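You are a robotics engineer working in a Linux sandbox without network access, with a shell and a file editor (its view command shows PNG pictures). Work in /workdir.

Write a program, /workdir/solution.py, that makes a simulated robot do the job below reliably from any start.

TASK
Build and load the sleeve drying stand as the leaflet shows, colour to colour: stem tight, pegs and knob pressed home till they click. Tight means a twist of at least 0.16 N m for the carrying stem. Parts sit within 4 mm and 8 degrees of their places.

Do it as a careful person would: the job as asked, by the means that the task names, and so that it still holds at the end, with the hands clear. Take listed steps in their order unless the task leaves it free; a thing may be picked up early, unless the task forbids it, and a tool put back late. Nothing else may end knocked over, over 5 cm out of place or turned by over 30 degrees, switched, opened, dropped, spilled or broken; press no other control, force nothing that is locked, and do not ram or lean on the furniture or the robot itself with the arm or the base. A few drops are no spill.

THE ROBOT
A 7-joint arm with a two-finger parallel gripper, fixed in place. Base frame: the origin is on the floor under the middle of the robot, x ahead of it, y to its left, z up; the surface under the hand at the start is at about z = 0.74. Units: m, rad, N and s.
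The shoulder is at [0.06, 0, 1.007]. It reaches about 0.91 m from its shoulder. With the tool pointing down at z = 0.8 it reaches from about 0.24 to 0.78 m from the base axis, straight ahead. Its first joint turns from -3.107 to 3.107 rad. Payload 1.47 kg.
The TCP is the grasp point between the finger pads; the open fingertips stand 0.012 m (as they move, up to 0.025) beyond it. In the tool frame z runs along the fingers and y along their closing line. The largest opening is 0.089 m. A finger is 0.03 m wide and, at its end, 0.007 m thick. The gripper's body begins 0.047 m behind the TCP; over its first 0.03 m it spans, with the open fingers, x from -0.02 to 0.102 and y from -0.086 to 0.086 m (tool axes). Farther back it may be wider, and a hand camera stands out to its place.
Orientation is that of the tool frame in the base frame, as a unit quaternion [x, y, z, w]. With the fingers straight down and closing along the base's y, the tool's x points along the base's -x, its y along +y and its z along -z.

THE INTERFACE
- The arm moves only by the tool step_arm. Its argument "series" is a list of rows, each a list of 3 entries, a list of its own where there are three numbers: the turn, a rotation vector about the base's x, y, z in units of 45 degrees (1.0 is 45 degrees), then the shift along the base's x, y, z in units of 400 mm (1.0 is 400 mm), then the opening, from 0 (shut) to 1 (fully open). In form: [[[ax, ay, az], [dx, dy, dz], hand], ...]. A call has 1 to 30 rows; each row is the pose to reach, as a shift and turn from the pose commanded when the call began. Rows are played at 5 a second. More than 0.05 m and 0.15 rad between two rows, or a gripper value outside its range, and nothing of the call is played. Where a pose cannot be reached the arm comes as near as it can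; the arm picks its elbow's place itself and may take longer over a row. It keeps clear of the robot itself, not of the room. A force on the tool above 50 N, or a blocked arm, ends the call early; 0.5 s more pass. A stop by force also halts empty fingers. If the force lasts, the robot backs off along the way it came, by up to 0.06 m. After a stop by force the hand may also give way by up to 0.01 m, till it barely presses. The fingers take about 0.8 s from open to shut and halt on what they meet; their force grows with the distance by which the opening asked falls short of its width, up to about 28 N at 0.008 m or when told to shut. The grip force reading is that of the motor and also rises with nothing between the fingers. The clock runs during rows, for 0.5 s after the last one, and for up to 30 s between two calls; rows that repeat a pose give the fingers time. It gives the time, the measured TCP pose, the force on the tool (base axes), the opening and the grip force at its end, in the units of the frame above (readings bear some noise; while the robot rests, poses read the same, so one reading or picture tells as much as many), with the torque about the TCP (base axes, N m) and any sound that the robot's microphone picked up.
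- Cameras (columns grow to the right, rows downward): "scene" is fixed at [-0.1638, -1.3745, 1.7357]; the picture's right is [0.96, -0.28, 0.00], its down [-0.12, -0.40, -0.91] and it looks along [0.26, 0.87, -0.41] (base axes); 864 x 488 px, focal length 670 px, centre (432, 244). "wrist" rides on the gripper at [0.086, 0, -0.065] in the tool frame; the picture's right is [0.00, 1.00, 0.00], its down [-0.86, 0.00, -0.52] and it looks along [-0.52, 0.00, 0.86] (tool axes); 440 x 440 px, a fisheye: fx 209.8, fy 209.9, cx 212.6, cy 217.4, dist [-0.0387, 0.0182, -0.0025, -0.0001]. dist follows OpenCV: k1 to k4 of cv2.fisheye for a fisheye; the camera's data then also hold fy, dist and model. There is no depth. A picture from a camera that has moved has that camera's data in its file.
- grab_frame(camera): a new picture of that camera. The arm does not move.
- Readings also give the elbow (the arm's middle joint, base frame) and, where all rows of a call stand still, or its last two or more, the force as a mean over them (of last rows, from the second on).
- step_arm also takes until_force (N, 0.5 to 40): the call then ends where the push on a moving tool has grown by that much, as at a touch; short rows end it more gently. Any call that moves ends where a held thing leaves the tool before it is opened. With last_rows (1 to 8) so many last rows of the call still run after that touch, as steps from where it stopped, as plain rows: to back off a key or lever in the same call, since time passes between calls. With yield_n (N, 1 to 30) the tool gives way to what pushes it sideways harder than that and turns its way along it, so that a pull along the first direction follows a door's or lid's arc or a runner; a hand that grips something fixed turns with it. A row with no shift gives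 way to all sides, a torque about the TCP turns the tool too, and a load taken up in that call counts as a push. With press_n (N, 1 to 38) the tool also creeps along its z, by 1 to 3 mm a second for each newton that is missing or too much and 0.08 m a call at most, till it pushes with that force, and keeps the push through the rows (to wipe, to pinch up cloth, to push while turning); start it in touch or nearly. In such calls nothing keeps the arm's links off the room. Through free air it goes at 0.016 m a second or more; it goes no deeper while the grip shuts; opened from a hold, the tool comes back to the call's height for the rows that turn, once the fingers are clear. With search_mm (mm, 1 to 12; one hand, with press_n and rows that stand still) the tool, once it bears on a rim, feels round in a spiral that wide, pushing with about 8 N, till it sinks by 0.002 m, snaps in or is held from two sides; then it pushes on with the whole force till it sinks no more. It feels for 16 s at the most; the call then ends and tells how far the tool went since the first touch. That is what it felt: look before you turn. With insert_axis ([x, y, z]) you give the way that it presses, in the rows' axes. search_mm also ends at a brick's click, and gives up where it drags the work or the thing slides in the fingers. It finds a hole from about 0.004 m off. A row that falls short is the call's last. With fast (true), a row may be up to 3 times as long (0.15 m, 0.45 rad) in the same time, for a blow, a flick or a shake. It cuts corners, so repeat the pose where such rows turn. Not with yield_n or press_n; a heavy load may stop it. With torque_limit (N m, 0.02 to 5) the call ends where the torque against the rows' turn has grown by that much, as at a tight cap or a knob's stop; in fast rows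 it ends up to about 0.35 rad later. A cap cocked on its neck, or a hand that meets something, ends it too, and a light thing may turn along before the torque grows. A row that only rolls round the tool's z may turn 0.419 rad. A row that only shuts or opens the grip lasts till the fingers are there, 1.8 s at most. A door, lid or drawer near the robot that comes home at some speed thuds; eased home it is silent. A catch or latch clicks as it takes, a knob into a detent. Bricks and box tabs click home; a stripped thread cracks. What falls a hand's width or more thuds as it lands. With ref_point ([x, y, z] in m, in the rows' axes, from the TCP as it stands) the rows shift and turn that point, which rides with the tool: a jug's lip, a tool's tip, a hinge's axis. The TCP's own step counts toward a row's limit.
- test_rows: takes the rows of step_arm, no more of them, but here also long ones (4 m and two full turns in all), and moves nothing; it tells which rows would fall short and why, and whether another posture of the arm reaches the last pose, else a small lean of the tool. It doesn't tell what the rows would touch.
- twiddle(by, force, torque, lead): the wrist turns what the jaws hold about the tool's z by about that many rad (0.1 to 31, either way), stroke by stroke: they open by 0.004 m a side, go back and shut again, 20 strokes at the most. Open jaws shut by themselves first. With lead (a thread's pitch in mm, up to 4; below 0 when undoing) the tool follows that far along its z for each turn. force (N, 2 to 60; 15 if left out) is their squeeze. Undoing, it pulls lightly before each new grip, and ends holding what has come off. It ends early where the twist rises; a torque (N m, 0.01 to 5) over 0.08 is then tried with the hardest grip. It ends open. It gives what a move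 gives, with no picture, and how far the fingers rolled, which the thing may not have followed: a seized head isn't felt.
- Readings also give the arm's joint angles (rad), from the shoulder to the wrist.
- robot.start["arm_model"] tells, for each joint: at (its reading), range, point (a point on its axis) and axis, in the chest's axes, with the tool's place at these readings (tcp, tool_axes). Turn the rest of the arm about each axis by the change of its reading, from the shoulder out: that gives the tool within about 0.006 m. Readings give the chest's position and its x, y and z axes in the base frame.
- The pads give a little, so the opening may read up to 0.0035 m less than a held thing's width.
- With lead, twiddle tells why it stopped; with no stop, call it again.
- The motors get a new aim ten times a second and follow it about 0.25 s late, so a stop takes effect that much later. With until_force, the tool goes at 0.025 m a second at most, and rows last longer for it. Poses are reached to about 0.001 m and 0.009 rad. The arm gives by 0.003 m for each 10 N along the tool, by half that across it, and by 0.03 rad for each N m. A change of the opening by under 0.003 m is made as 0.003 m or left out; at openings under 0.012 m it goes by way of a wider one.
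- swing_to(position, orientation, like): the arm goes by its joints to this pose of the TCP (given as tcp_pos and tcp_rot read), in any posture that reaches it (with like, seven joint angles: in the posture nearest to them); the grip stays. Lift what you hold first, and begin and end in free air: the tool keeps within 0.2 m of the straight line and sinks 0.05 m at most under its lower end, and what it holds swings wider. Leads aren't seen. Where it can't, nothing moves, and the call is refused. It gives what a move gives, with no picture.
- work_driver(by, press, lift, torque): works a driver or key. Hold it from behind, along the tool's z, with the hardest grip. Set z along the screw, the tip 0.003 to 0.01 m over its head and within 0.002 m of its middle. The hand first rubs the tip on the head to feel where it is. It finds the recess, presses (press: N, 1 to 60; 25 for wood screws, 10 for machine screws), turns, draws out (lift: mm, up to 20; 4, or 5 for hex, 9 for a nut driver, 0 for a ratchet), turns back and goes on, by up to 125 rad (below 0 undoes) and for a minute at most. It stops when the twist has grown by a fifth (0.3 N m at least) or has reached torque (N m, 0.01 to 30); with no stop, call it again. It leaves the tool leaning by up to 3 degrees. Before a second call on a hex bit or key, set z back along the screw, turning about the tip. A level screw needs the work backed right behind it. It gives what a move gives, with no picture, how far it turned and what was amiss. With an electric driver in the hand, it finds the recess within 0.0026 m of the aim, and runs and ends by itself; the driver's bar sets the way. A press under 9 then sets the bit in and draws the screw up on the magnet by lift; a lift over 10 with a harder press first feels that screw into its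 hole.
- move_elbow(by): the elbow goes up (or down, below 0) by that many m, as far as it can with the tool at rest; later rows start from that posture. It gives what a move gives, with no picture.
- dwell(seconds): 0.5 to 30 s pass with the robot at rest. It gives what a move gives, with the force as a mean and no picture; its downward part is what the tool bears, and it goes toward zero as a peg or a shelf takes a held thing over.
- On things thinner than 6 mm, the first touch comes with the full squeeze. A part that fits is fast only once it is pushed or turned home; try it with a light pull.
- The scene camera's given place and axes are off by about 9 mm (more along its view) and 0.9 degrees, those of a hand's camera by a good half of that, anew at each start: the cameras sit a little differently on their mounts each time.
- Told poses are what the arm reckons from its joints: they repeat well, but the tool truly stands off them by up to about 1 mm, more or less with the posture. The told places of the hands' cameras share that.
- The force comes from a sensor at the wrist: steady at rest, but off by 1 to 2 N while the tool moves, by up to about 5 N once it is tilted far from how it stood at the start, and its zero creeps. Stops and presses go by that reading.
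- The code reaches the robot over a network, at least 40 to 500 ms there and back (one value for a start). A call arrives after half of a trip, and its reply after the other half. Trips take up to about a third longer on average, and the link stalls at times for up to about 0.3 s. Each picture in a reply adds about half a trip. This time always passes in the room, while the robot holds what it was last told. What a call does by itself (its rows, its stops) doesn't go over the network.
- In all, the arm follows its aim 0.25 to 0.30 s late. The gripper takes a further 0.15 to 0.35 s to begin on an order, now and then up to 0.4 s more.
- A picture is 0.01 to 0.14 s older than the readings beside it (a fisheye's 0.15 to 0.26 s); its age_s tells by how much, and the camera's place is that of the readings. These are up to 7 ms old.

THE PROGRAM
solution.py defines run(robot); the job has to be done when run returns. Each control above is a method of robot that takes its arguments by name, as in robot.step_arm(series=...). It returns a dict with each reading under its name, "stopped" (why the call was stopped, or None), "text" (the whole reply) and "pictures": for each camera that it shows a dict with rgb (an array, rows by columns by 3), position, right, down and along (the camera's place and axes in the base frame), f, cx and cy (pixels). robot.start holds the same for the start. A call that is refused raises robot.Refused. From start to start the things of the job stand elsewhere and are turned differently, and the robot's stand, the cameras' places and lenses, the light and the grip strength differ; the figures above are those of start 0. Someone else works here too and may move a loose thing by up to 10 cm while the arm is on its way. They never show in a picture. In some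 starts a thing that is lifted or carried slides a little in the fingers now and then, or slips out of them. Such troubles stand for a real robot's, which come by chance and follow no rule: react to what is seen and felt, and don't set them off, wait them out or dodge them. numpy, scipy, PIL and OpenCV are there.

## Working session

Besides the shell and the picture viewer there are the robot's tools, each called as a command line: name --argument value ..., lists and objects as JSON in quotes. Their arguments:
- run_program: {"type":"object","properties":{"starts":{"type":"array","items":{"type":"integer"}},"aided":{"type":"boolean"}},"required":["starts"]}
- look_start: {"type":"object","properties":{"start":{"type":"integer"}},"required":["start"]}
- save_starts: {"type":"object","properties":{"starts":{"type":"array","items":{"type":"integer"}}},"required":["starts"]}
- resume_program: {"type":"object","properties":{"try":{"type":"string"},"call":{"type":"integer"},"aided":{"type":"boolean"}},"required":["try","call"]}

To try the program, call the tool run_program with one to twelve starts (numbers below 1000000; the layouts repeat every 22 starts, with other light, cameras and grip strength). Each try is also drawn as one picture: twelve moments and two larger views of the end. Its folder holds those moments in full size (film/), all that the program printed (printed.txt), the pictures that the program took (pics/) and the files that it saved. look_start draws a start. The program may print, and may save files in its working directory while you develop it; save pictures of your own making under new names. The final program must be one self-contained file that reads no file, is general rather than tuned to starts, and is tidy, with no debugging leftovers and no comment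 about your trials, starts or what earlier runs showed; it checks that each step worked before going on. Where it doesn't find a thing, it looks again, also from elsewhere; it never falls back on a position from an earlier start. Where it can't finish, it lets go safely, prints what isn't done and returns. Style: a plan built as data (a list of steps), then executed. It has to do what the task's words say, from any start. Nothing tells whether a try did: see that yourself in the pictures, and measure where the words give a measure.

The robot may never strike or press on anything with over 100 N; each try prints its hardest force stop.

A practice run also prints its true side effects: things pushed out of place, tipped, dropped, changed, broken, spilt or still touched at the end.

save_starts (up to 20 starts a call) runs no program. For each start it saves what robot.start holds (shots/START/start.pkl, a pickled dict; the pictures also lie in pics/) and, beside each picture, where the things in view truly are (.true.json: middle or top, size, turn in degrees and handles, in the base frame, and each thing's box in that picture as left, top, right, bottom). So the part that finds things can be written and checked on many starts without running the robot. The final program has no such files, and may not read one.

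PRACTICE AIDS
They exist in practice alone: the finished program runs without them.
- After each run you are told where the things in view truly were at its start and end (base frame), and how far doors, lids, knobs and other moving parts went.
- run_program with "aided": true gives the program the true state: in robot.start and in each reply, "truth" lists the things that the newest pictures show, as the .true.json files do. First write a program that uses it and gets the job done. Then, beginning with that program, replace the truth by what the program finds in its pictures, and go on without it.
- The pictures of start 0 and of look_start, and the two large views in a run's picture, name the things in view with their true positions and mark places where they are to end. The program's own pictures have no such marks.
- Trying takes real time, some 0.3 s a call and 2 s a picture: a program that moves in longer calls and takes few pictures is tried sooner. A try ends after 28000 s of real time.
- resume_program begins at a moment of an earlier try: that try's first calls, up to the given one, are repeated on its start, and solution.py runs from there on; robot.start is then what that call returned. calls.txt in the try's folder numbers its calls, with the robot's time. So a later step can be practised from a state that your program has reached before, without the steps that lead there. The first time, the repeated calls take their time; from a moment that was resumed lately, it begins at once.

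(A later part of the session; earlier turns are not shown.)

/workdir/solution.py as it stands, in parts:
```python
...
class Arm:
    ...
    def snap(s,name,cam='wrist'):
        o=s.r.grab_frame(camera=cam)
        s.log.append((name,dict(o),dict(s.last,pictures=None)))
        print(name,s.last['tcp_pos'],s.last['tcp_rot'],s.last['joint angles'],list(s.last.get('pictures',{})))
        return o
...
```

View /workdir/v/a.png

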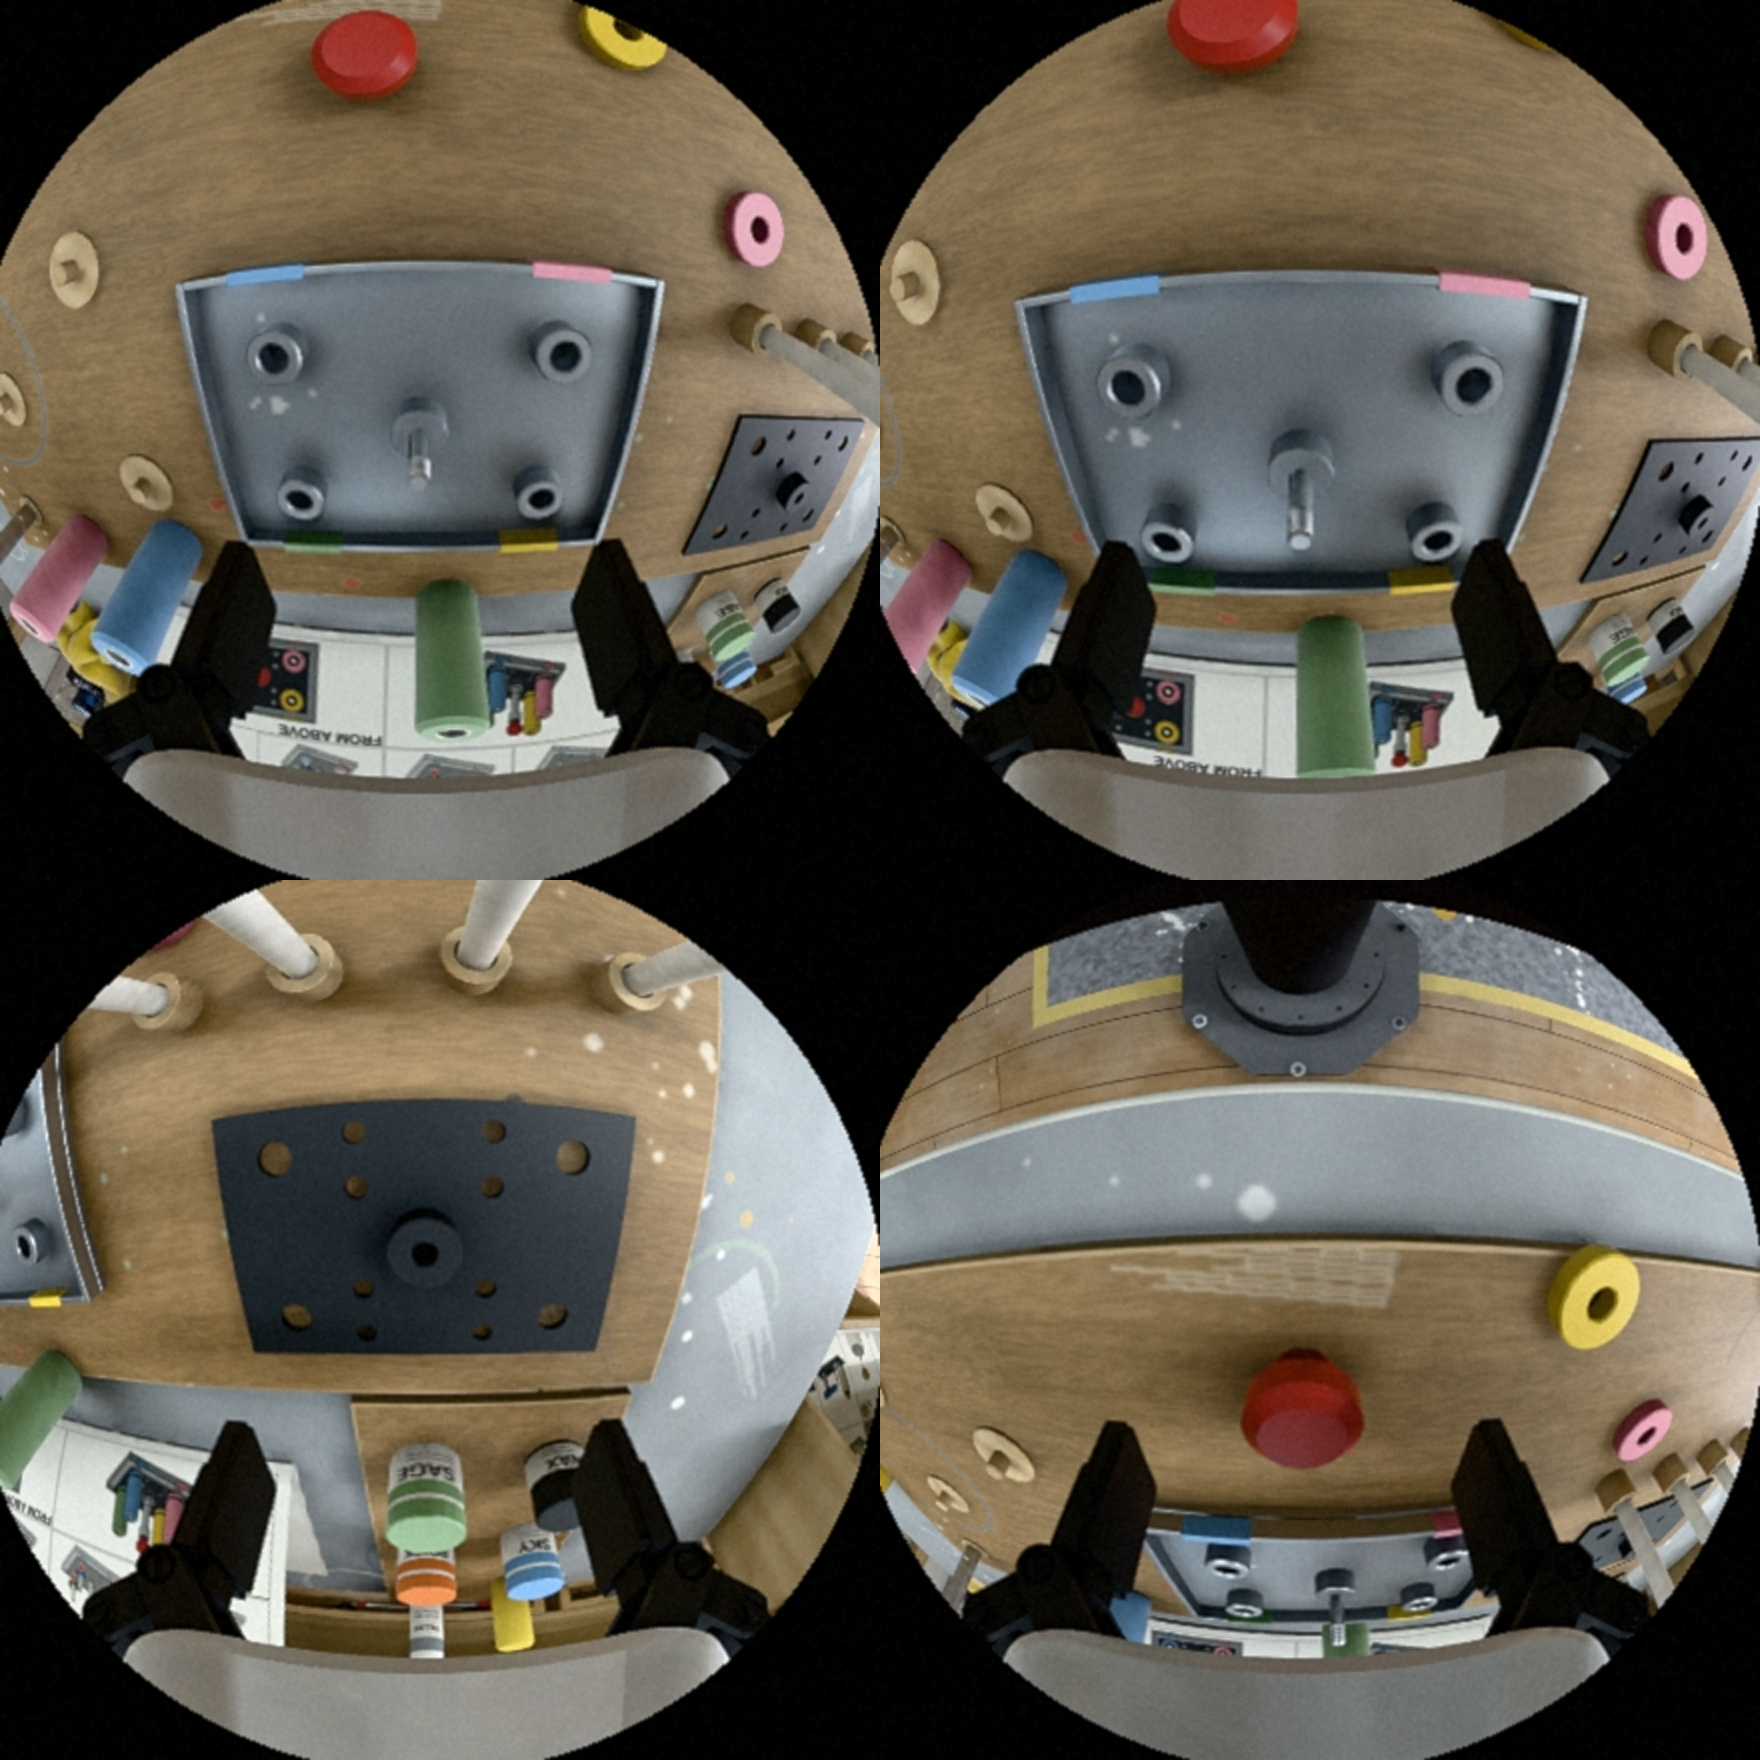

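View /workdir/v/b.png

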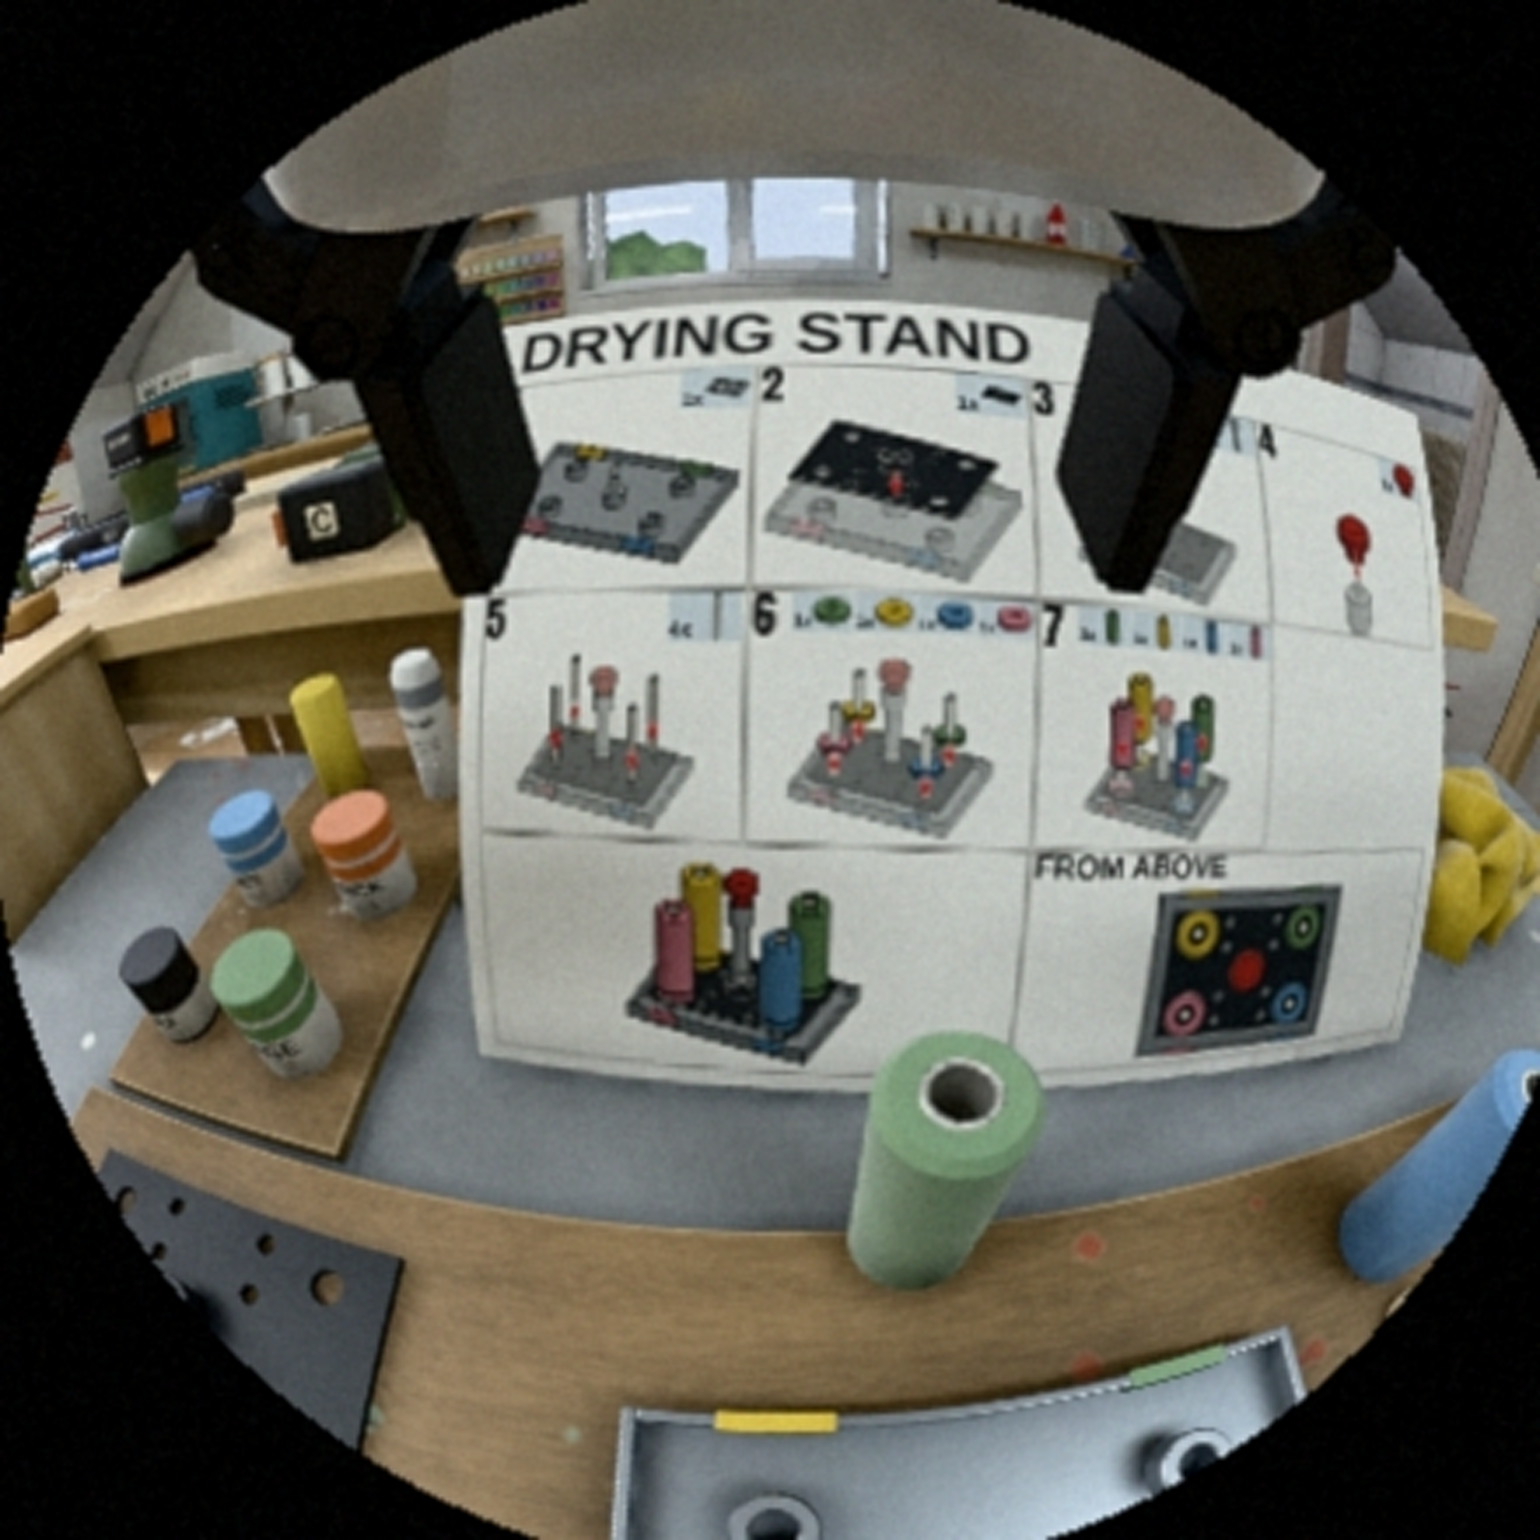

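```bash
cd /workdir; python3 -c "
import cv2,numpy as np,glob
fs=sorted(glob.glob('runs/004_start18/pics/*wrist.png'))
a=cv2.resize(cv2.imread(fs[10]),None,fx=2,fy=2,interpolation=cv2.INTER_CUBIC)
b=cv2.resize(cv2.imread(fs[4])[::-1,::-1][80:300,110:330],None,fx=4,fy=4,interpolation=cv2.INTER_CUBIC)
cv2.imwrite('v/a.png',np.hstack([a,b]))
"; ls runs/004_start18/film
```

```text
00_0s.png
01_6s.png
02_6s.png
03_12s.png
04_12s.png
05_19s.png
06_19s.png
07_25s.png
08_25s.png
09_30s.png
10_30s.png
11_31s.png
```

View /workdir/v/a.png

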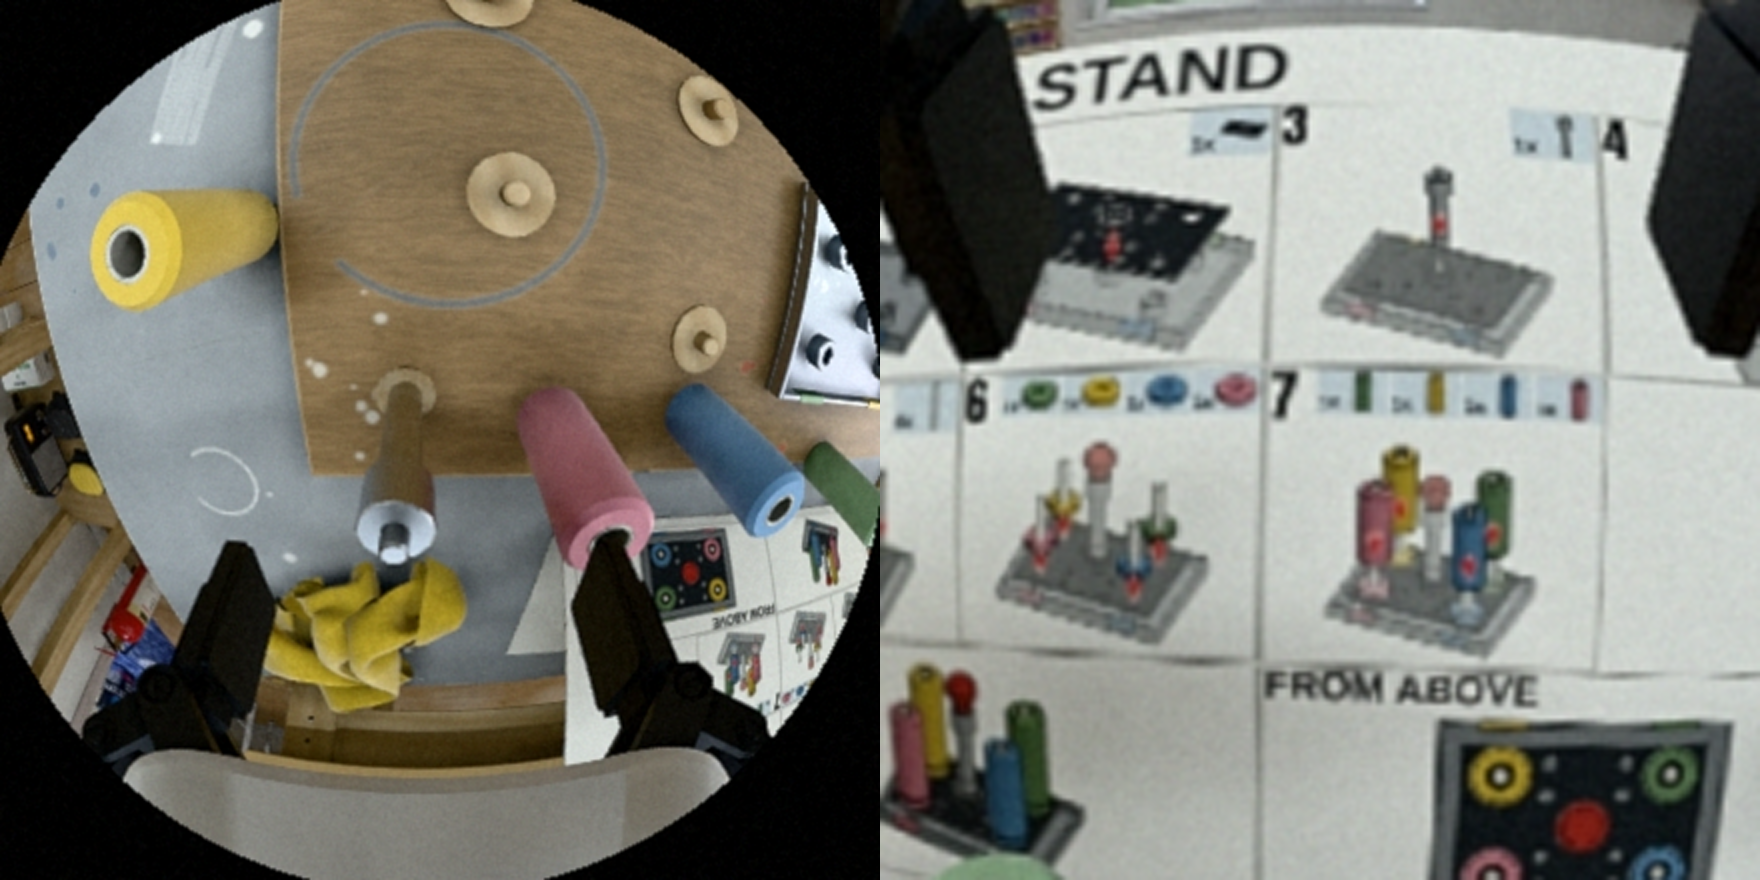

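View /workdir/runs/004_start18/film.png

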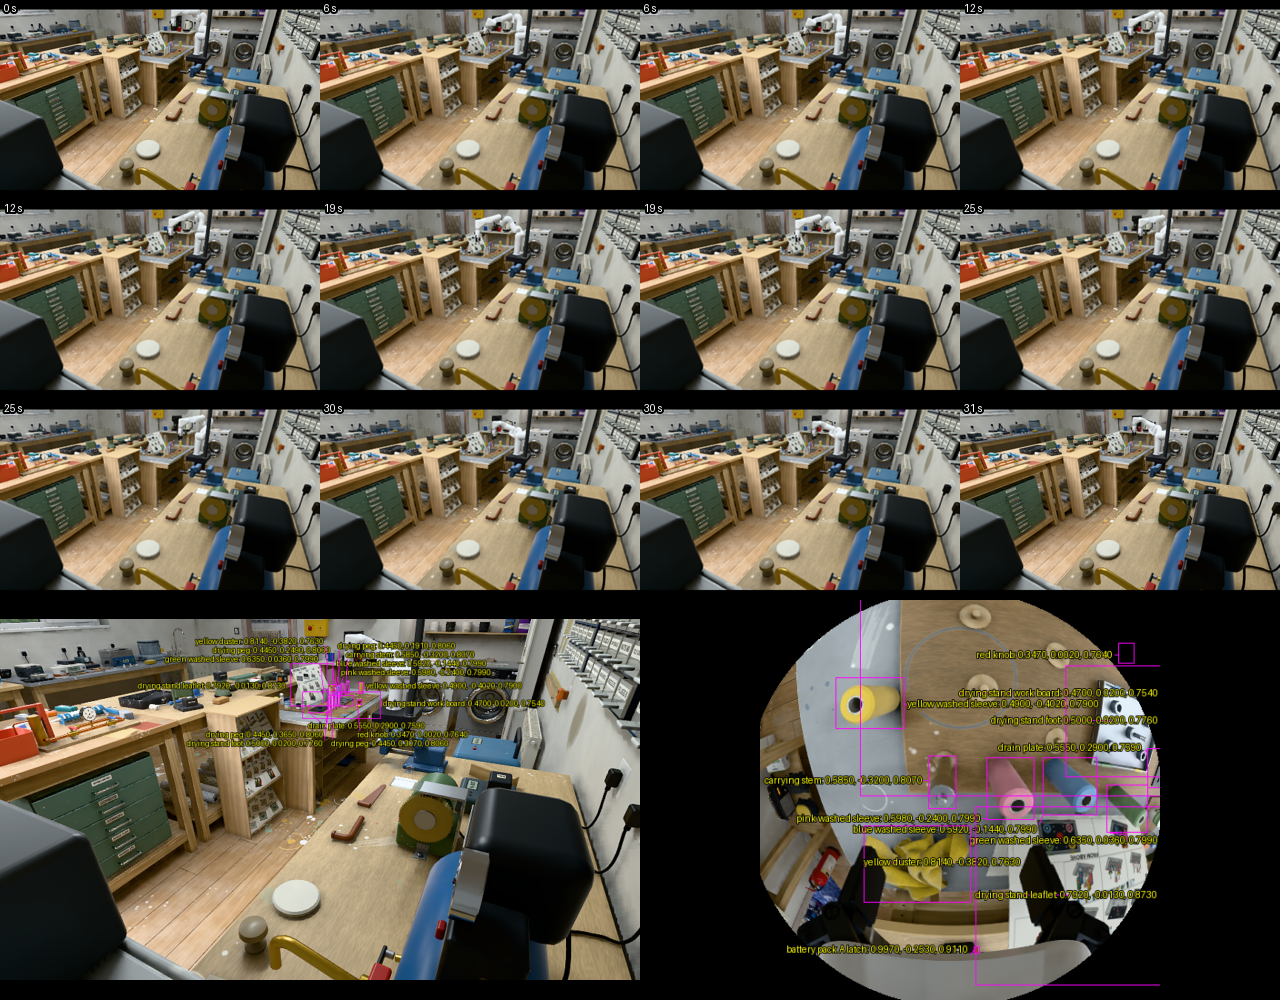

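```bash
cd /workdir; mkdir -p src; cat > src/kin0.py <<'E'
import numpy as np, pickle
from scipy.spatial.transform import Rotation as Rot
def rot(axis, angle):
    return Rot.from_rotvec(np.multiply.outer(angle, np.asarray(axis,float))).as_matrix()
DOWN=np.diag([-1.,1,-1])
def tool(yaw=0,pitch=0,roll=0):
    return rot([0,0,1],np.radians(yaw))@rot([0,1,0],np.radians(pitch))@rot([1,0,0],np.radians(roll))@DOWN
class Kin:
    def __init__(s,start):
        m=start['arm_model']; o=np.array(start['chest position'])
        s.at=np.array(m['at']); s.lo,s.hi=np.array(m['range']).T
        s.pt=np.array(m['point'])+o; s.ax=np.array(m['axis']); s.ax/=np.linalg.norm(s.ax,axis=1)[:,None]
        s.p0=np.array(m['tcp'])+o; s.R0=np.array(m['tool_axes']).T
        s.K=[np.cross(np.eye(3),a) for a in s.ax]
    def fk(s,q):
        q=np.atleast_2d(q); n=len(q); R=np.tile(np.eye(3),(n,1,1)); t=np.zeros((n,3)); P=[];A=[]
        for i in range(7):
            p=R@s.pt[i]+t; P.append(p); A.append(R@s.ax[i])
            d=(q[:,i]-s.at[i])[:,None,None]; K=s.K[i]
            R=R@(np.eye(3)+np.sin(d)*K+(1-np.cos(d))*(K@K)); t=p-R@s.pt[i]
        return R@s.p0+t,R@s.R0,np.stack(P,1),np.stack(A,1)
    def ik(s,p,R,q=None,it=40):
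        p=np.atleast_2d(p); R=R.reshape(-1,3,3)
        if q is None:
            q=np.tile([0,0.2,0,1.7,0,1.2,0.],(len(p),1)); az=np.arctan2(p[:,1],p[:,0]-0.06); q[:,0]=az
            R1=s.fk(q)[1]; M=np.swapaxes(R1,1,2)@R; q[:,6]=np.arctan2(M[:,1,0]-M[:,0,1],M[:,0,0]+M[:,1,1])
        q=np.atleast_2d(q).copy()
        for k in range(it):
            x,X,P,A=s.fk(q)
            e=np.hstack([p-x,0.3*Rot.from_matrix(R@np.swapaxes(X,1,2)).as_rotvec()])
            J=np.swapaxes(np.concatenate([np.cross(A,x[:,None]-P),0.3*A],2),1,2)
            dq=(np.swapaxes(J,1,2)@np.linalg.solve(J@np.swapaxes(J,1,2)+1e-4*np.eye(6),e[...,None]))[...,0]
            dq/=np.maximum(1,np.abs(dq).max(1,keepdims=True)/0.3)
            q=np.clip(q+dq,s.lo+0.1,s.hi-0.1)
        return q,np.linalg.norm(e,axis=1)
class Arm:
    def __init__(s,robot):
        s.r=robot; s.last=robot.start; s.p=np.array(robot.start['tcp_pos'],float); s.R=Rot.from_quat(robot.start['tcp_rot']).as_matrix(); s.g=1.0; s.log=[]; s.k=Kin(robot.start)
    def go(s,p=None,R=None,g=None,step=0.045,astep=0.14,hold=0,verbose=False,**kw):
        p=s.p if p is None else np.array(p,float); R=s.R if R is None else R; g=s.g if g is None else g
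        while True:
            d=p-s.p; rv=Rot.from_matrix(R@s.R.T).as_rotvec()
            n=int(max(1,np.ceil(np.linalg.norm(d)/step),np.ceil(np.linalg.norm(rv)/astep)))
            m=min(n,30-hold)
            rows=[[list(rv*k/n/(np.pi/4)),list(d*k/n/0.4),g] for k in range(1,m+1)]
            rows+= [rows[-1]]*hold
            o=s.r.step_arm(series=rows,**kw); s.last=o; s.g=g
            s.p=s.p+d*m/n; s.R=Rot.from_rotvec(rv*m/n).as_matrix()@s.R
            if verbose or o['stopped']: s.show(o)
            if o['stopped'] or 'press_n' in kw:
                s.sync(); return o
            if m==n: return o
    def sync(s):
        s.p=np.array(s.last['tcp_pos']); s.R=Rot.from_quat(s.last['tcp_rot']).as_matrix()
    def show(s,o):
        print('  | '.join(l for l in o['text'].split('\n') if not l.startswith(('chest','elbow','joint'))))
    def swing(s,p,R):
        q,e=s.k.ik(np.array(p,float),R)
        t0=s.last['time']
        try:
            o=s.r.swing_to(position=list(map(float,p)),orientation=list(map(float,Rot.from_matrix(R).as_quat())),like=q[0].tolist()); s.last=o
        except s.r.Refused as ex:
            print('REFUSED',ex,q.round(2),e); return None
        s.p=np.array(p,float); s.R=R
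        print('swing %.1fs'%(o['time']-t0),'e %.4f'%e[0],'dq',(np.array(o['joint angles'])-q[0]).round(2),'dp',((np.array(o['tcp_pos'])-p)*1000).round(1),o['stopped'])
        return o
    def snap(s,name,cam='wrist',wait=0):
        if wait: s.last=s.r.dwell(seconds=wait)
        o=s.r.grab_frame(camera=cam)
        s.log.append((name,dict(o),dict(s.last,pictures=None)))
        return o
    def save(s): pickle.dump(s.log,open('log.pkl','wb'))
def truth_of(T,name): return [t for t in T if name in t['name']]
E
cat src/kin0.py > solution.py; cat >> solution.py <<'E'
def run(robot):
    a=Arm(robot)
    T=robot.start['truth']
    st=truth_of(T,'stem')[0]['centre']; o=np.array([st[0]-0.085,st[1]+0.34,0])
    def look(name,target,dist,yaw,pitch=0):
        R=tool(yaw,pitch)
        cam=np.array([0.086,0,-0.065]); d=R@np.array([-0.35,0,0.937])
        p=np.array(target)-d*dist-R@cam
        if a.swing(p,R): a.snap(name,wait=0.5)
    a.go([0.40,0.1,1.08],tool())
    c=o+[0,0,0.76]
    for yaw,pitch,dist in [(30,0,0.35),(90,0,0.30),(135,0,0.27),(180,0,0.27),(180,15,0.25),(-135,0,0.25),(-90,0,0.25),(-90,-20,0.28),(-30,0,0.25),(-30,-20,0.28)]:
        look('tray',c,dist,yaw,pitch)
    for y in (-0.36,-0.18,0.2,0.36):
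        for yaw in (-70,-150 if y<0 else 150):
            look('survey',o+[-0.05,y,0.76],0.33,yaw)
    for yaw in (0,90,180):
        a.swing([0.35,-0.45,1.15],tool(yaw)); a.snap('hand','scene')
    a.go(g=0.4,hold=3); a.snap('hand','scene')
    a.swing([0.35,-0.45,1.15],tool(90)); a.snap('hand','scene')
    a.save()
E
```

```text
(no output)
```

run_program --starts '[13,0]' --aided true

```text
start 13: the program ran to its end; ended at 89 s after 65 calls; force stops 0; side effects: none; picture: runs/005_start13/film.png
truly, at the start (base frame, m): drain plate middle [0.555, 0.34, 0.759], turned -90.0 degrees; pink drip collar middle [0.329, 0.063, 0.754], turned -2.0 degrees; pink washed sleeve middle [0.339, -0.17, 0.799], turned 121.0 degrees; blue drip collar middle [0.293, 0.353, 0.751], turned 90.0 degrees; blue washed sleeve middle [0.523, -0.136, 0.8], turned 92.0 degrees; yellow drip collar middle [0.609, 0.214, 0.754], turned 87.0 degrees; yellow washed sleeve middle [0.434, -0.258, 0.799], turned -109.0 degrees; green drip collar middle [0.426, 0.467, 0.754], turned 64.0 degrees; green washed sleeve middle [0.638, 0.068, 0.799], turned -75.0 degrees; carrying stem middle [0.585, -0.27, 0.807], turned -90.0 degrees; red knob middle [0.366, -0.033, 0.764], turned 12.0 degrees; drying peg middle [0.445, 0.415, 0.806], turned -90.0 degrees; drying peg middle [0.445, 0.357, 0.806], turned -90.0 degrees; drying peg middle [0.445, 0.299, 0.806], turned -90.0 degrees; drying peg middle [0.445, 0.241, 0.806], turned -90.0 degrees; green touch-up pot middle [0.697, 0.34, 0.775], turned -90.0 degrees
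truly, at the end (base frame, m): drain plate middle [0.555, 0.34, 0.759], turned -90.0 degrees; pink drip collar middle [0.329, 0.063, 0.754], turned -2.0 degrees; pink washed sleeve middle [0.339, -0.17, 0.799], turned 121.0 degrees; blue drip collar middle [0.293, 0.353, 0.751], turned 90.0 degrees; blue washed sleeve middle [0.523, -0.136, 0.8], turned 92.0 degrees; yellow drip collar middle [0.609, 0.214, 0.754], turned 87.0 degrees; yellow washed sleeve middle [0.434, -0.258, 0.799], turned -109.0 degrees; green drip collar middle [0.426, 0.467, 0.754], turned 64.0 degrees; green washed sleeve middle [0.638, 0.068, 0.799], turned -75.0 degrees; carrying stem middle [0.585, -0.27, 0.807], turned -90.0 degrees; red knob middle [0.366, -0.033, 0.764], turned 12.0 degrees; drying peg middle [0.445, 0.415, 0.806], turned -90.0 degrees; drying peg middle [0.445, 0.357, 0.806], turned -90.0 degrees; drying peg middle [0.445, 0.299, 0.806], turned -90.0 degrees; drying peg middle [0.445, 0.241, 0.806], turned -90.0 degrees
swing 7.0s e 0.0000 dq [-0.03  0.    0.02 -0.    0.    0.   -0.01] dp [-0.3  0.1 -0.2] None
swing 2.3s e 0.0000 dq [ 0.04  0.   -0.04 -0.   -0.    0.    0.01] dp [0.6 0.2 0.1] None
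swing 2.0s e 0.0000 dq [ 0.05  0.   -0.04 -0.01 -0.    0.01  0.  ] dp [0.1 0.5 0. ] None
swing 2.0s e 0.0000 dq [ 0.05  0.   -0.05 -0.   -0.    0.   -0.  ] dp [ 0.2 -0.3 -0.2] None
swing 1.6s e 0.0000 dq [ 0.02 -0.   -0.02  0.   -0.02  0.    0.02] dp [-0.4  0.5 -0.2] None
swing 2.1s e 0.0000 dq [ 0.04  0.   -0.04 -0.   -0.   -0.   -0.  ] dp [ 0.3 -0.7 -0.6] None
swing 2.0s e 0.0000 dq [ 0.05 -0.   -0.05  0.01 -0.   -0.    0.  ] dp [-0.3  0.1 -0.1] None
swing 1.6s e 0.0000 dq [-0.08  0.    0.09 -0.   -0.01  0.    0.01] dp [ 0.4 -0.1 -0.5] None
swing 2.8s e 0.0000 dq [ 0.01 -0.   -0.01  0.   -0.   -0.   -0.  ] dp [-0.2  0.   0.4] None
swing 1.7s e 0.0000 dq [ 0.01  0.   -0.01 -0.   -0.    0.01  0.  ] dp [-0.5  0.2  0.2] None
swing 3.1s e 0.0000 dq [ 0.08 -0.01 -0.07  0.01 -0.01 -0.01  0.  ] dp [ 0.5  1.6 -0.3] None
swing 3.5s e 0.0000 dq [ 0.08  0.   -0.08 -0.    0.    0.   -0.01] dp [-0.3  0.5  0.1] None
swing 2.3s e 0.0000 dq [-0. -0.  0.  0. -0.  0.  0.] dp [-0.2  0.4 -0.1] None
swing 2.9s e 0.0000 dq [-0.05  0.    0.04 -0.    0.01  0.   -0.01] dp [ 0.4 -0.5  0.6] None
swing 2.1s e 0.0000 dq [-0.18 -0.    0.18 -0.   -0.01  0.    0.01] dp [-1.4  0.6  0.3] None
swing 3.9s e 0.0000 dq [-0.11  0.    0.11 -0.   -0.    0.    0.  ] dp [-0.  -0.1  0.5] None
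swing 3.6s e 0.0000 dq [ 0.01  0.   -0.01 -0.    0.    0.   -0.01] dp [-0.2  0.3  0.1] None
swing 3.9s e 0.0000 dq [ 0.01 -0.   -0.01 -0.    0.   -0.   -0.  ] dp [0.2 0.  0.2] None
swing 3.2s e 0.0000 dq [ 0.05 -0.   -0.07  0.01  0.02 -0.01 -0.01] dp [-0.9 -0.3 -0.2] None
swing 2.9s e 0.0000 dq [-0.04 -0.    0.05  0.   -0.01  0.    0.  ] dp [-0.5  0.1 -0.1] None
swing 2.9s e 0.0000 dq [ 0.02  0.   -0.02 -0.01  0.01  0.01 -0.01] dp [-0.9 -0.4  0.1] None
swing 3.0s e 0.0000 dq [ 0.07 -0.   -0.09  0.    0.03 -0.   -0.01] dp [-0.2  0.5  0.1] None

start 0: the program ran to its end; ended at 80 s after 61 calls; force stops 0; side effects: none; picture: runs/005_start0/film.png
truly, at the start (base frame, m): drain plate middle [0.655, 0.39, 0.759], turned -90.0 degrees; pink drip collar middle [0.475, 0.242, 0.754], turned -15.0 degrees; pink washed sleeve middle [0.501, -0.207, 0.8], turned 60.0 degrees; blue drip collar middle [0.388, 0.489, 0.75], turned -112.0 degrees; blue washed sleeve middle [0.791, 0.008, 0.786], turned -15.0 degrees; yellow drip collar middle [0.418, 0.053, 0.754], turned -24.0 degrees; yellow washed sleeve middle [0.407, -0.221, 0.799], turned -104.0 degrees; green drip collar middle [0.43, 0.358, 0.754], turned -136.0 degrees; green washed sleeve middle [0.704, -0.054, 0.799], turned -122.0 degrees; carrying stem middle [0.685, -0.22, 0.807], turned -90.0 degrees; red knob middle [0.485, 0.01, 0.764], turned 144.0 degrees; drying peg middle [0.545, 0.465, 0.806], turned -90.0 degrees; drying peg middle [0.545, 0.407, 0.806], turned -90.0 degrees; drying peg middle [0.545, 0.349, 0.806], turned -90.0 degrees; drying peg middle [0.545, 0.291, 0.806], turned -90.0 degrees; drying stand work board middle [0.57, 0.12, 0.754], turned -90.0 degrees
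truly, at the end (base frame, m): drain plate middle [0.655, 0.39, 0.759], turned -90.0 degrees; pink drip collar middle [0.475, 0.242, 0.754], turned -15.0 degrees; pink washed sleeve middle [0.501, -0.207, 0.8], turned 60.0 degrees; blue drip collar middle [0.388, 0.489, 0.75], turned -112.0 degrees; blue washed sleeve middle [0.791, 0.008, 0.786], turned -15.0 degrees; yellow drip collar middle [0.418, 0.053, 0.754], turned -24.0 degrees; yellow washed sleeve middle [0.407, -0.221, 0.799], turned -104.0 degrees; green drip collar middle [0.43, 0.358, 0.754], turned -136.0 degrees; green washed sleeve middle [0.704, -0.054, 0.799], turned -122.0 degrees; carrying stem middle [0.685, -0.22, 0.807], turned -90.0 degrees; red knob middle [0.485, 0.01, 0.764], turned 144.0 degrees; drying peg middle [0.545, 0.465, 0.806], turned -90.0 degrees; drying peg middle [0.545, 0.407, 0.806], turned -90.0 degrees; drying peg middle [0.545, 0.349, 0.806], turned -90.0 degrees; drying peg middle [0.545, 0.291, 0.806], turned -90.0 degrees
swing 6.7s e 0.0000 dq [ 0.07 -0.   -0.08  0.    0.01 -0.   -0.01] dp [ 0.1 -0.1 -0.1] None
swing 2.6s e 0.0000 dq [ 0.    0.   -0.   -0.01  0.    0.01 -0.  ] dp [-0.1  0.3  0.3] None
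swing 2.2s e 0.0000 dq [-0.01  0.01  0.01 -0.01 -0.    0.01 -0.  ] dp [ 0.4 -0.4 -0.5] None
swing 2.2s e 0.0000 dq [-0.03  0.    0.04 -0.   -0.01  0.    0.  ] dp [-0.1 -0.2 -0.1] None
swing 1.9s e 0.0000 dq [-0.04  0.    0.04 -0.   -0.    0.    0.  ] dp [-0.1  0.2 -0.4] None
swing 2.3s e 0.0000 dq [-0.02 -0.    0.02  0.   -0.01 -0.    0.01] dp [-0.4 -0.2  0. ] None
swing 2.2s e 0.0000 dq [-0.04  0.    0.04  0.   -0.01 -0.    0.01] dp [-0.2  0.1 -0.5] None
swing 1.9s e 0.0000 dq [-0.03  0.    0.04 -0.01 -0.02  0.01  0.01] dp [0.3 0.7 0. ] None
swing 2.9s e 0.0000 dq [-0.05 -0.    0.05  0.   -0.02 -0.01  0.01] dp [ 0.2 -0.3  0. ] None
swing 1.8s e 0.0000 dq [-0.07 -0.    0.07  0.   -0.01 -0.    0.  ] dp [-0.6  0.1  0.2] None
swing 2.2s e 0.0000 dq [ 0.02 -0.   -0.03 -0.    0.01 -0.   -0.01] dp [ 0.3 -0.7  0.4] None
swing 2.8s e 0.0000 dq [ 0.05  0.   -0.06 -0.    0.02  0.   -0.01] dp [-0.2 -0.4 -0.5] None
swing 2.6s e 0.0000 dq [-0.17 -0.    0.17  0.   -0.   -0.    0.  ] dp [0.1 0.3 0.2] None
swing 2.8s e 0.0000 dq [-0.1   0.    0.11 -0.   -0.02  0.    0.01] dp [ 0.2  0.3 -0.3] None
swing 2.2s e 0.0000 dq [-0.03  0.    0.03 -0.   -0.01 -0.    0.01] dp [-0.5  1.4 -0. ] None
swing 4.0s e 0.0000 dq [ 0.    0.   -0.01 -0.    0.    0.   -0.  ] dp [ 0.1 -0.3 -0.4] None
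REFUSED it found no way there; nothing moved [[ 0.81  0.97  0.    0.5  -0.    1.67 -1.11]] [0.02001911]
REFUSED it found no way there; nothing moved [[ 0.73  0.96  0.    0.5  -0.    1.67  1.26]] [0.01661299]
swing 3.5s e 0.0000 dq [ 0.03  0.   -0.04 -0.    0.01  0.   -0.01] dp [-0.8 -0.4  0.3] None
swing 3.1s e 0.0000 dq [ 0.01  0.   -0.02 -0.    0.01  0.   -0.01] dp [-0.5 -0.2 -0.2] None
swing 3.1s e 0.0000 dq [-0.  0.  0. -0. -0.  0.  0.] dp [ 0.1  0.1 -0.4] None
swing 3.1s e 0.0000 dq [ 0.04  0.   -0.06 -0.    0.02  0.   -0.01] dp [ 0.1 -0.2 -0.1] None
```

```bash
cd /workdir; cat > hand.py <<'E'
import pickle,cv2,numpy as np
from scipy.spatial.transform import Rotation as Rot
L=pickle.load(open('runs/005_start13/log.pkl','rb'))
out=[]
for n,o,r in L:
    if n!='hand': continue
    P=o['pictures']['scene']; p=np.array(r['tcp_pos']); R=Rot.from_quat(r['tcp_rot']).as_matrix()
    M=np.array([P['right'],P['down'],P['along']])
    print(p, M@(p-P['position']), R.T@(p-P['position']))
    out.append(P['rgb'][...,::-1])
cv2.imwrite('v/a.png',np.vstack([np.hstack(out[:2]),np.hstack(out[2:4])]))
E
python3 hand.py
```

```text
[ 0.3491 -0.4503  1.1498] [ 0.22281655 -0.08284927  0.45261514] [-0.37525545  0.33944934  0.07292706]
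[ 0.3495 -0.4499  1.1499] [ 0.22303747 -0.08311648  0.45307318] [-0.33756397 -0.37767509  0.07301112]
[ 0.3491 -0.4504  1.1501] [ 0.22285403 -0.08310148  0.45242809] [ 0.3770442  -0.33741161  0.07239628]
[ 0.3493 -0.4504  1.1499] [ 0.22303945 -0.0829377   0.45256521] [ 0.3772446  -0.33741081  0.07259588]
[ 0.3498 -0.4495  1.1501] [ 0.22316568 -0.08346558  0.45346266] [-0.3395644  -0.37653851  0.07281294]
```

View /workdir/v/a.png

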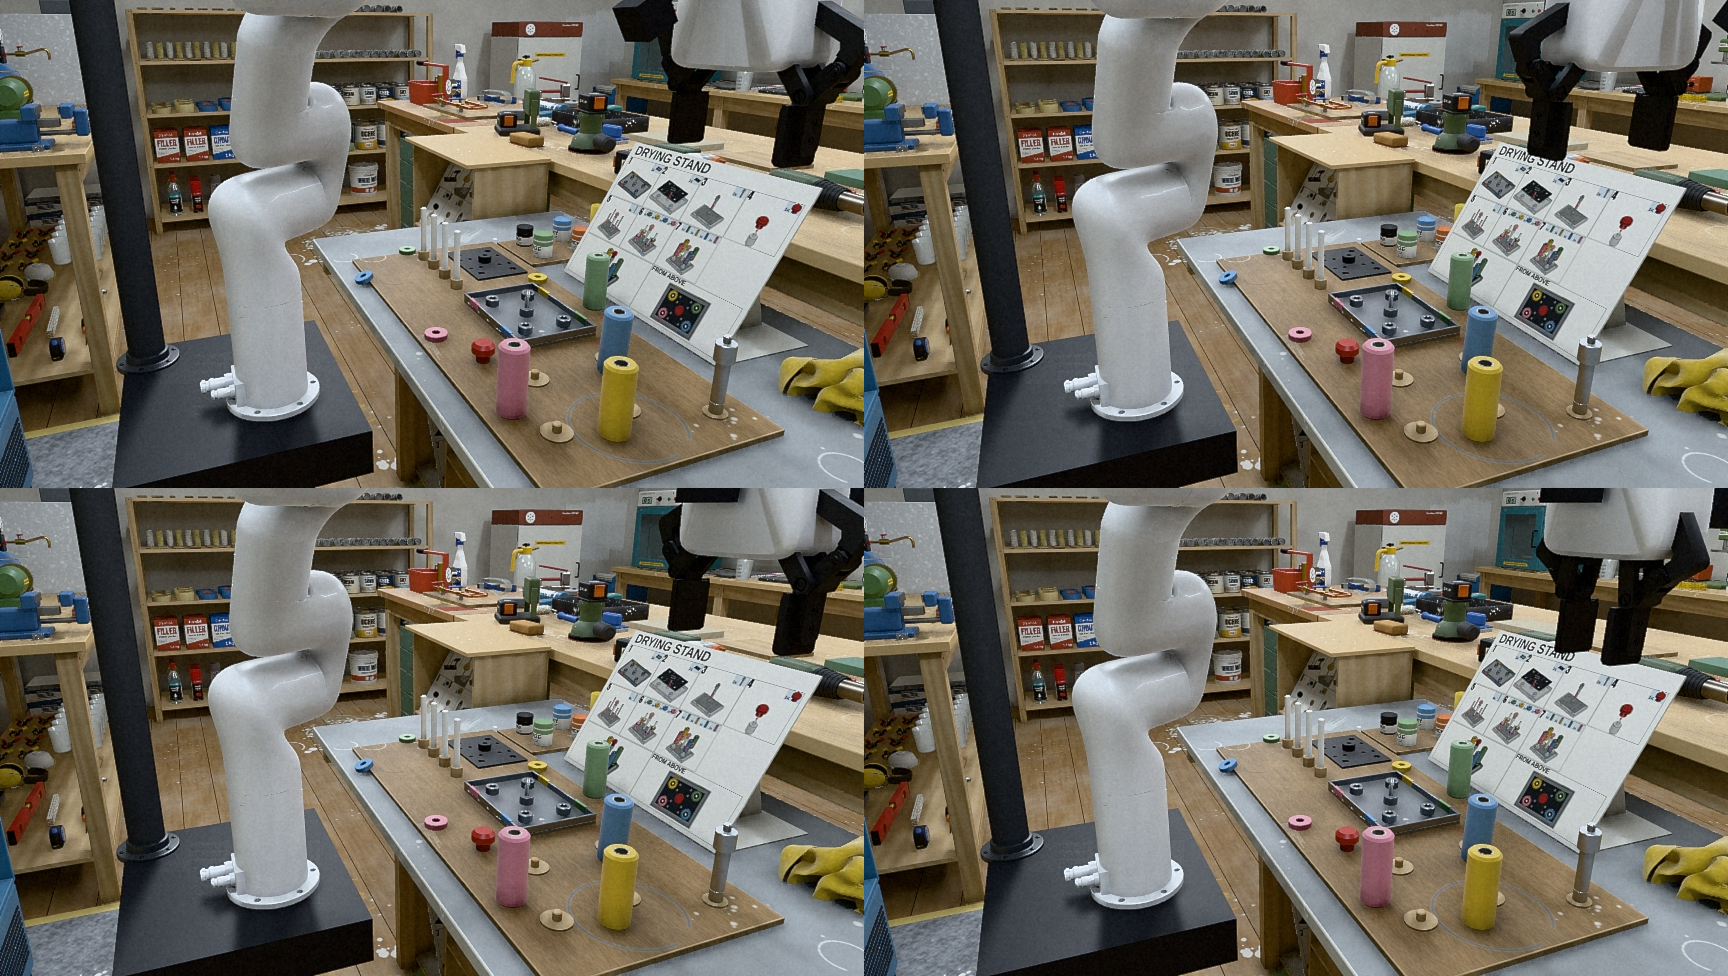

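```bash
cd /workdir; cat src/kin0.py > solution.py; cat >> solution.py <<'E'
def run(robot):
    a=Arm(robot)
    T=robot.start['truth']
    st=truth_of(T,'stem')[0]['centre']; o=np.array([st[0]-0.085,st[1]+0.34,0])
    def look(name,target,dist,yaw,pitch=0,up=True):
        R=tool(yaw,pitch)
        cam=np.array([0.086,0,-0.065]); d=R@np.array([-0.45,0,0.893])
        p=np.array(target)-d*dist-R@cam
        if a.swing([p[0],p[1],max(p[2],0.97)],R):
            a.go(p); a.snap(name,wait=0.5); a.go([p[0],p[1],max(p[2],0.97)])
    a.go([0.40,0.1,1.08],tool())
    S=robot.start['pictures']['scene']; p=np.array([0.22,-0.36,0.97]); d=p-S['position']; az=np.degrees(np.arctan2(d[1],d[0]))
    for yaw in (az,az+90):
        a.swing(p,tool(yaw)); a.snap('hand','scene'); a.snap('handw')
        a.go(g=0.43,hold=3); a.snap('hand','scene'); a.snap('handw')
        a.go(g=0.0,hold=3); a.snap('hand','scene'); a.snap('handw'); a.show(a.last)
        a.go(g=1,hold=3)
    a.go([0.35,-0.2,1.05])
    c=o+[0,0,0.76]
    for yaw,pitch,dist in [(30,0,0.17),(90,0,0.19),(-90,0,0.2),(-30,0,0.17),(180,0,0.2),(-20,-25,0.17)]:
        look('tray',c,dist,yaw,pitch)
    for yaw,pitch,dist in [(-30,0,0.2),(-150,0,0.17),(-90,0,0.19)]:
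        look('plate',o+[0.055,0.27,0.76],dist,yaw,pitch)
    for yaw,pitch,dist in [(30,0,0.14),(90,-30,0.15),(150,0,0.14),(-120,0,0.14)]:
        look('stem',o+[0.085,-0.34,0.85],dist,yaw,pitch)
    k=truth_of(T,'knob')[0]['centre']
    for yaw,pitch,dist in [(-90,0,0.16),(-30,-35,0.16),(170,0,0.16)]:
        look('knob',k,dist,yaw,pitch)
    a.save()
E
```

```text
(no output)
```

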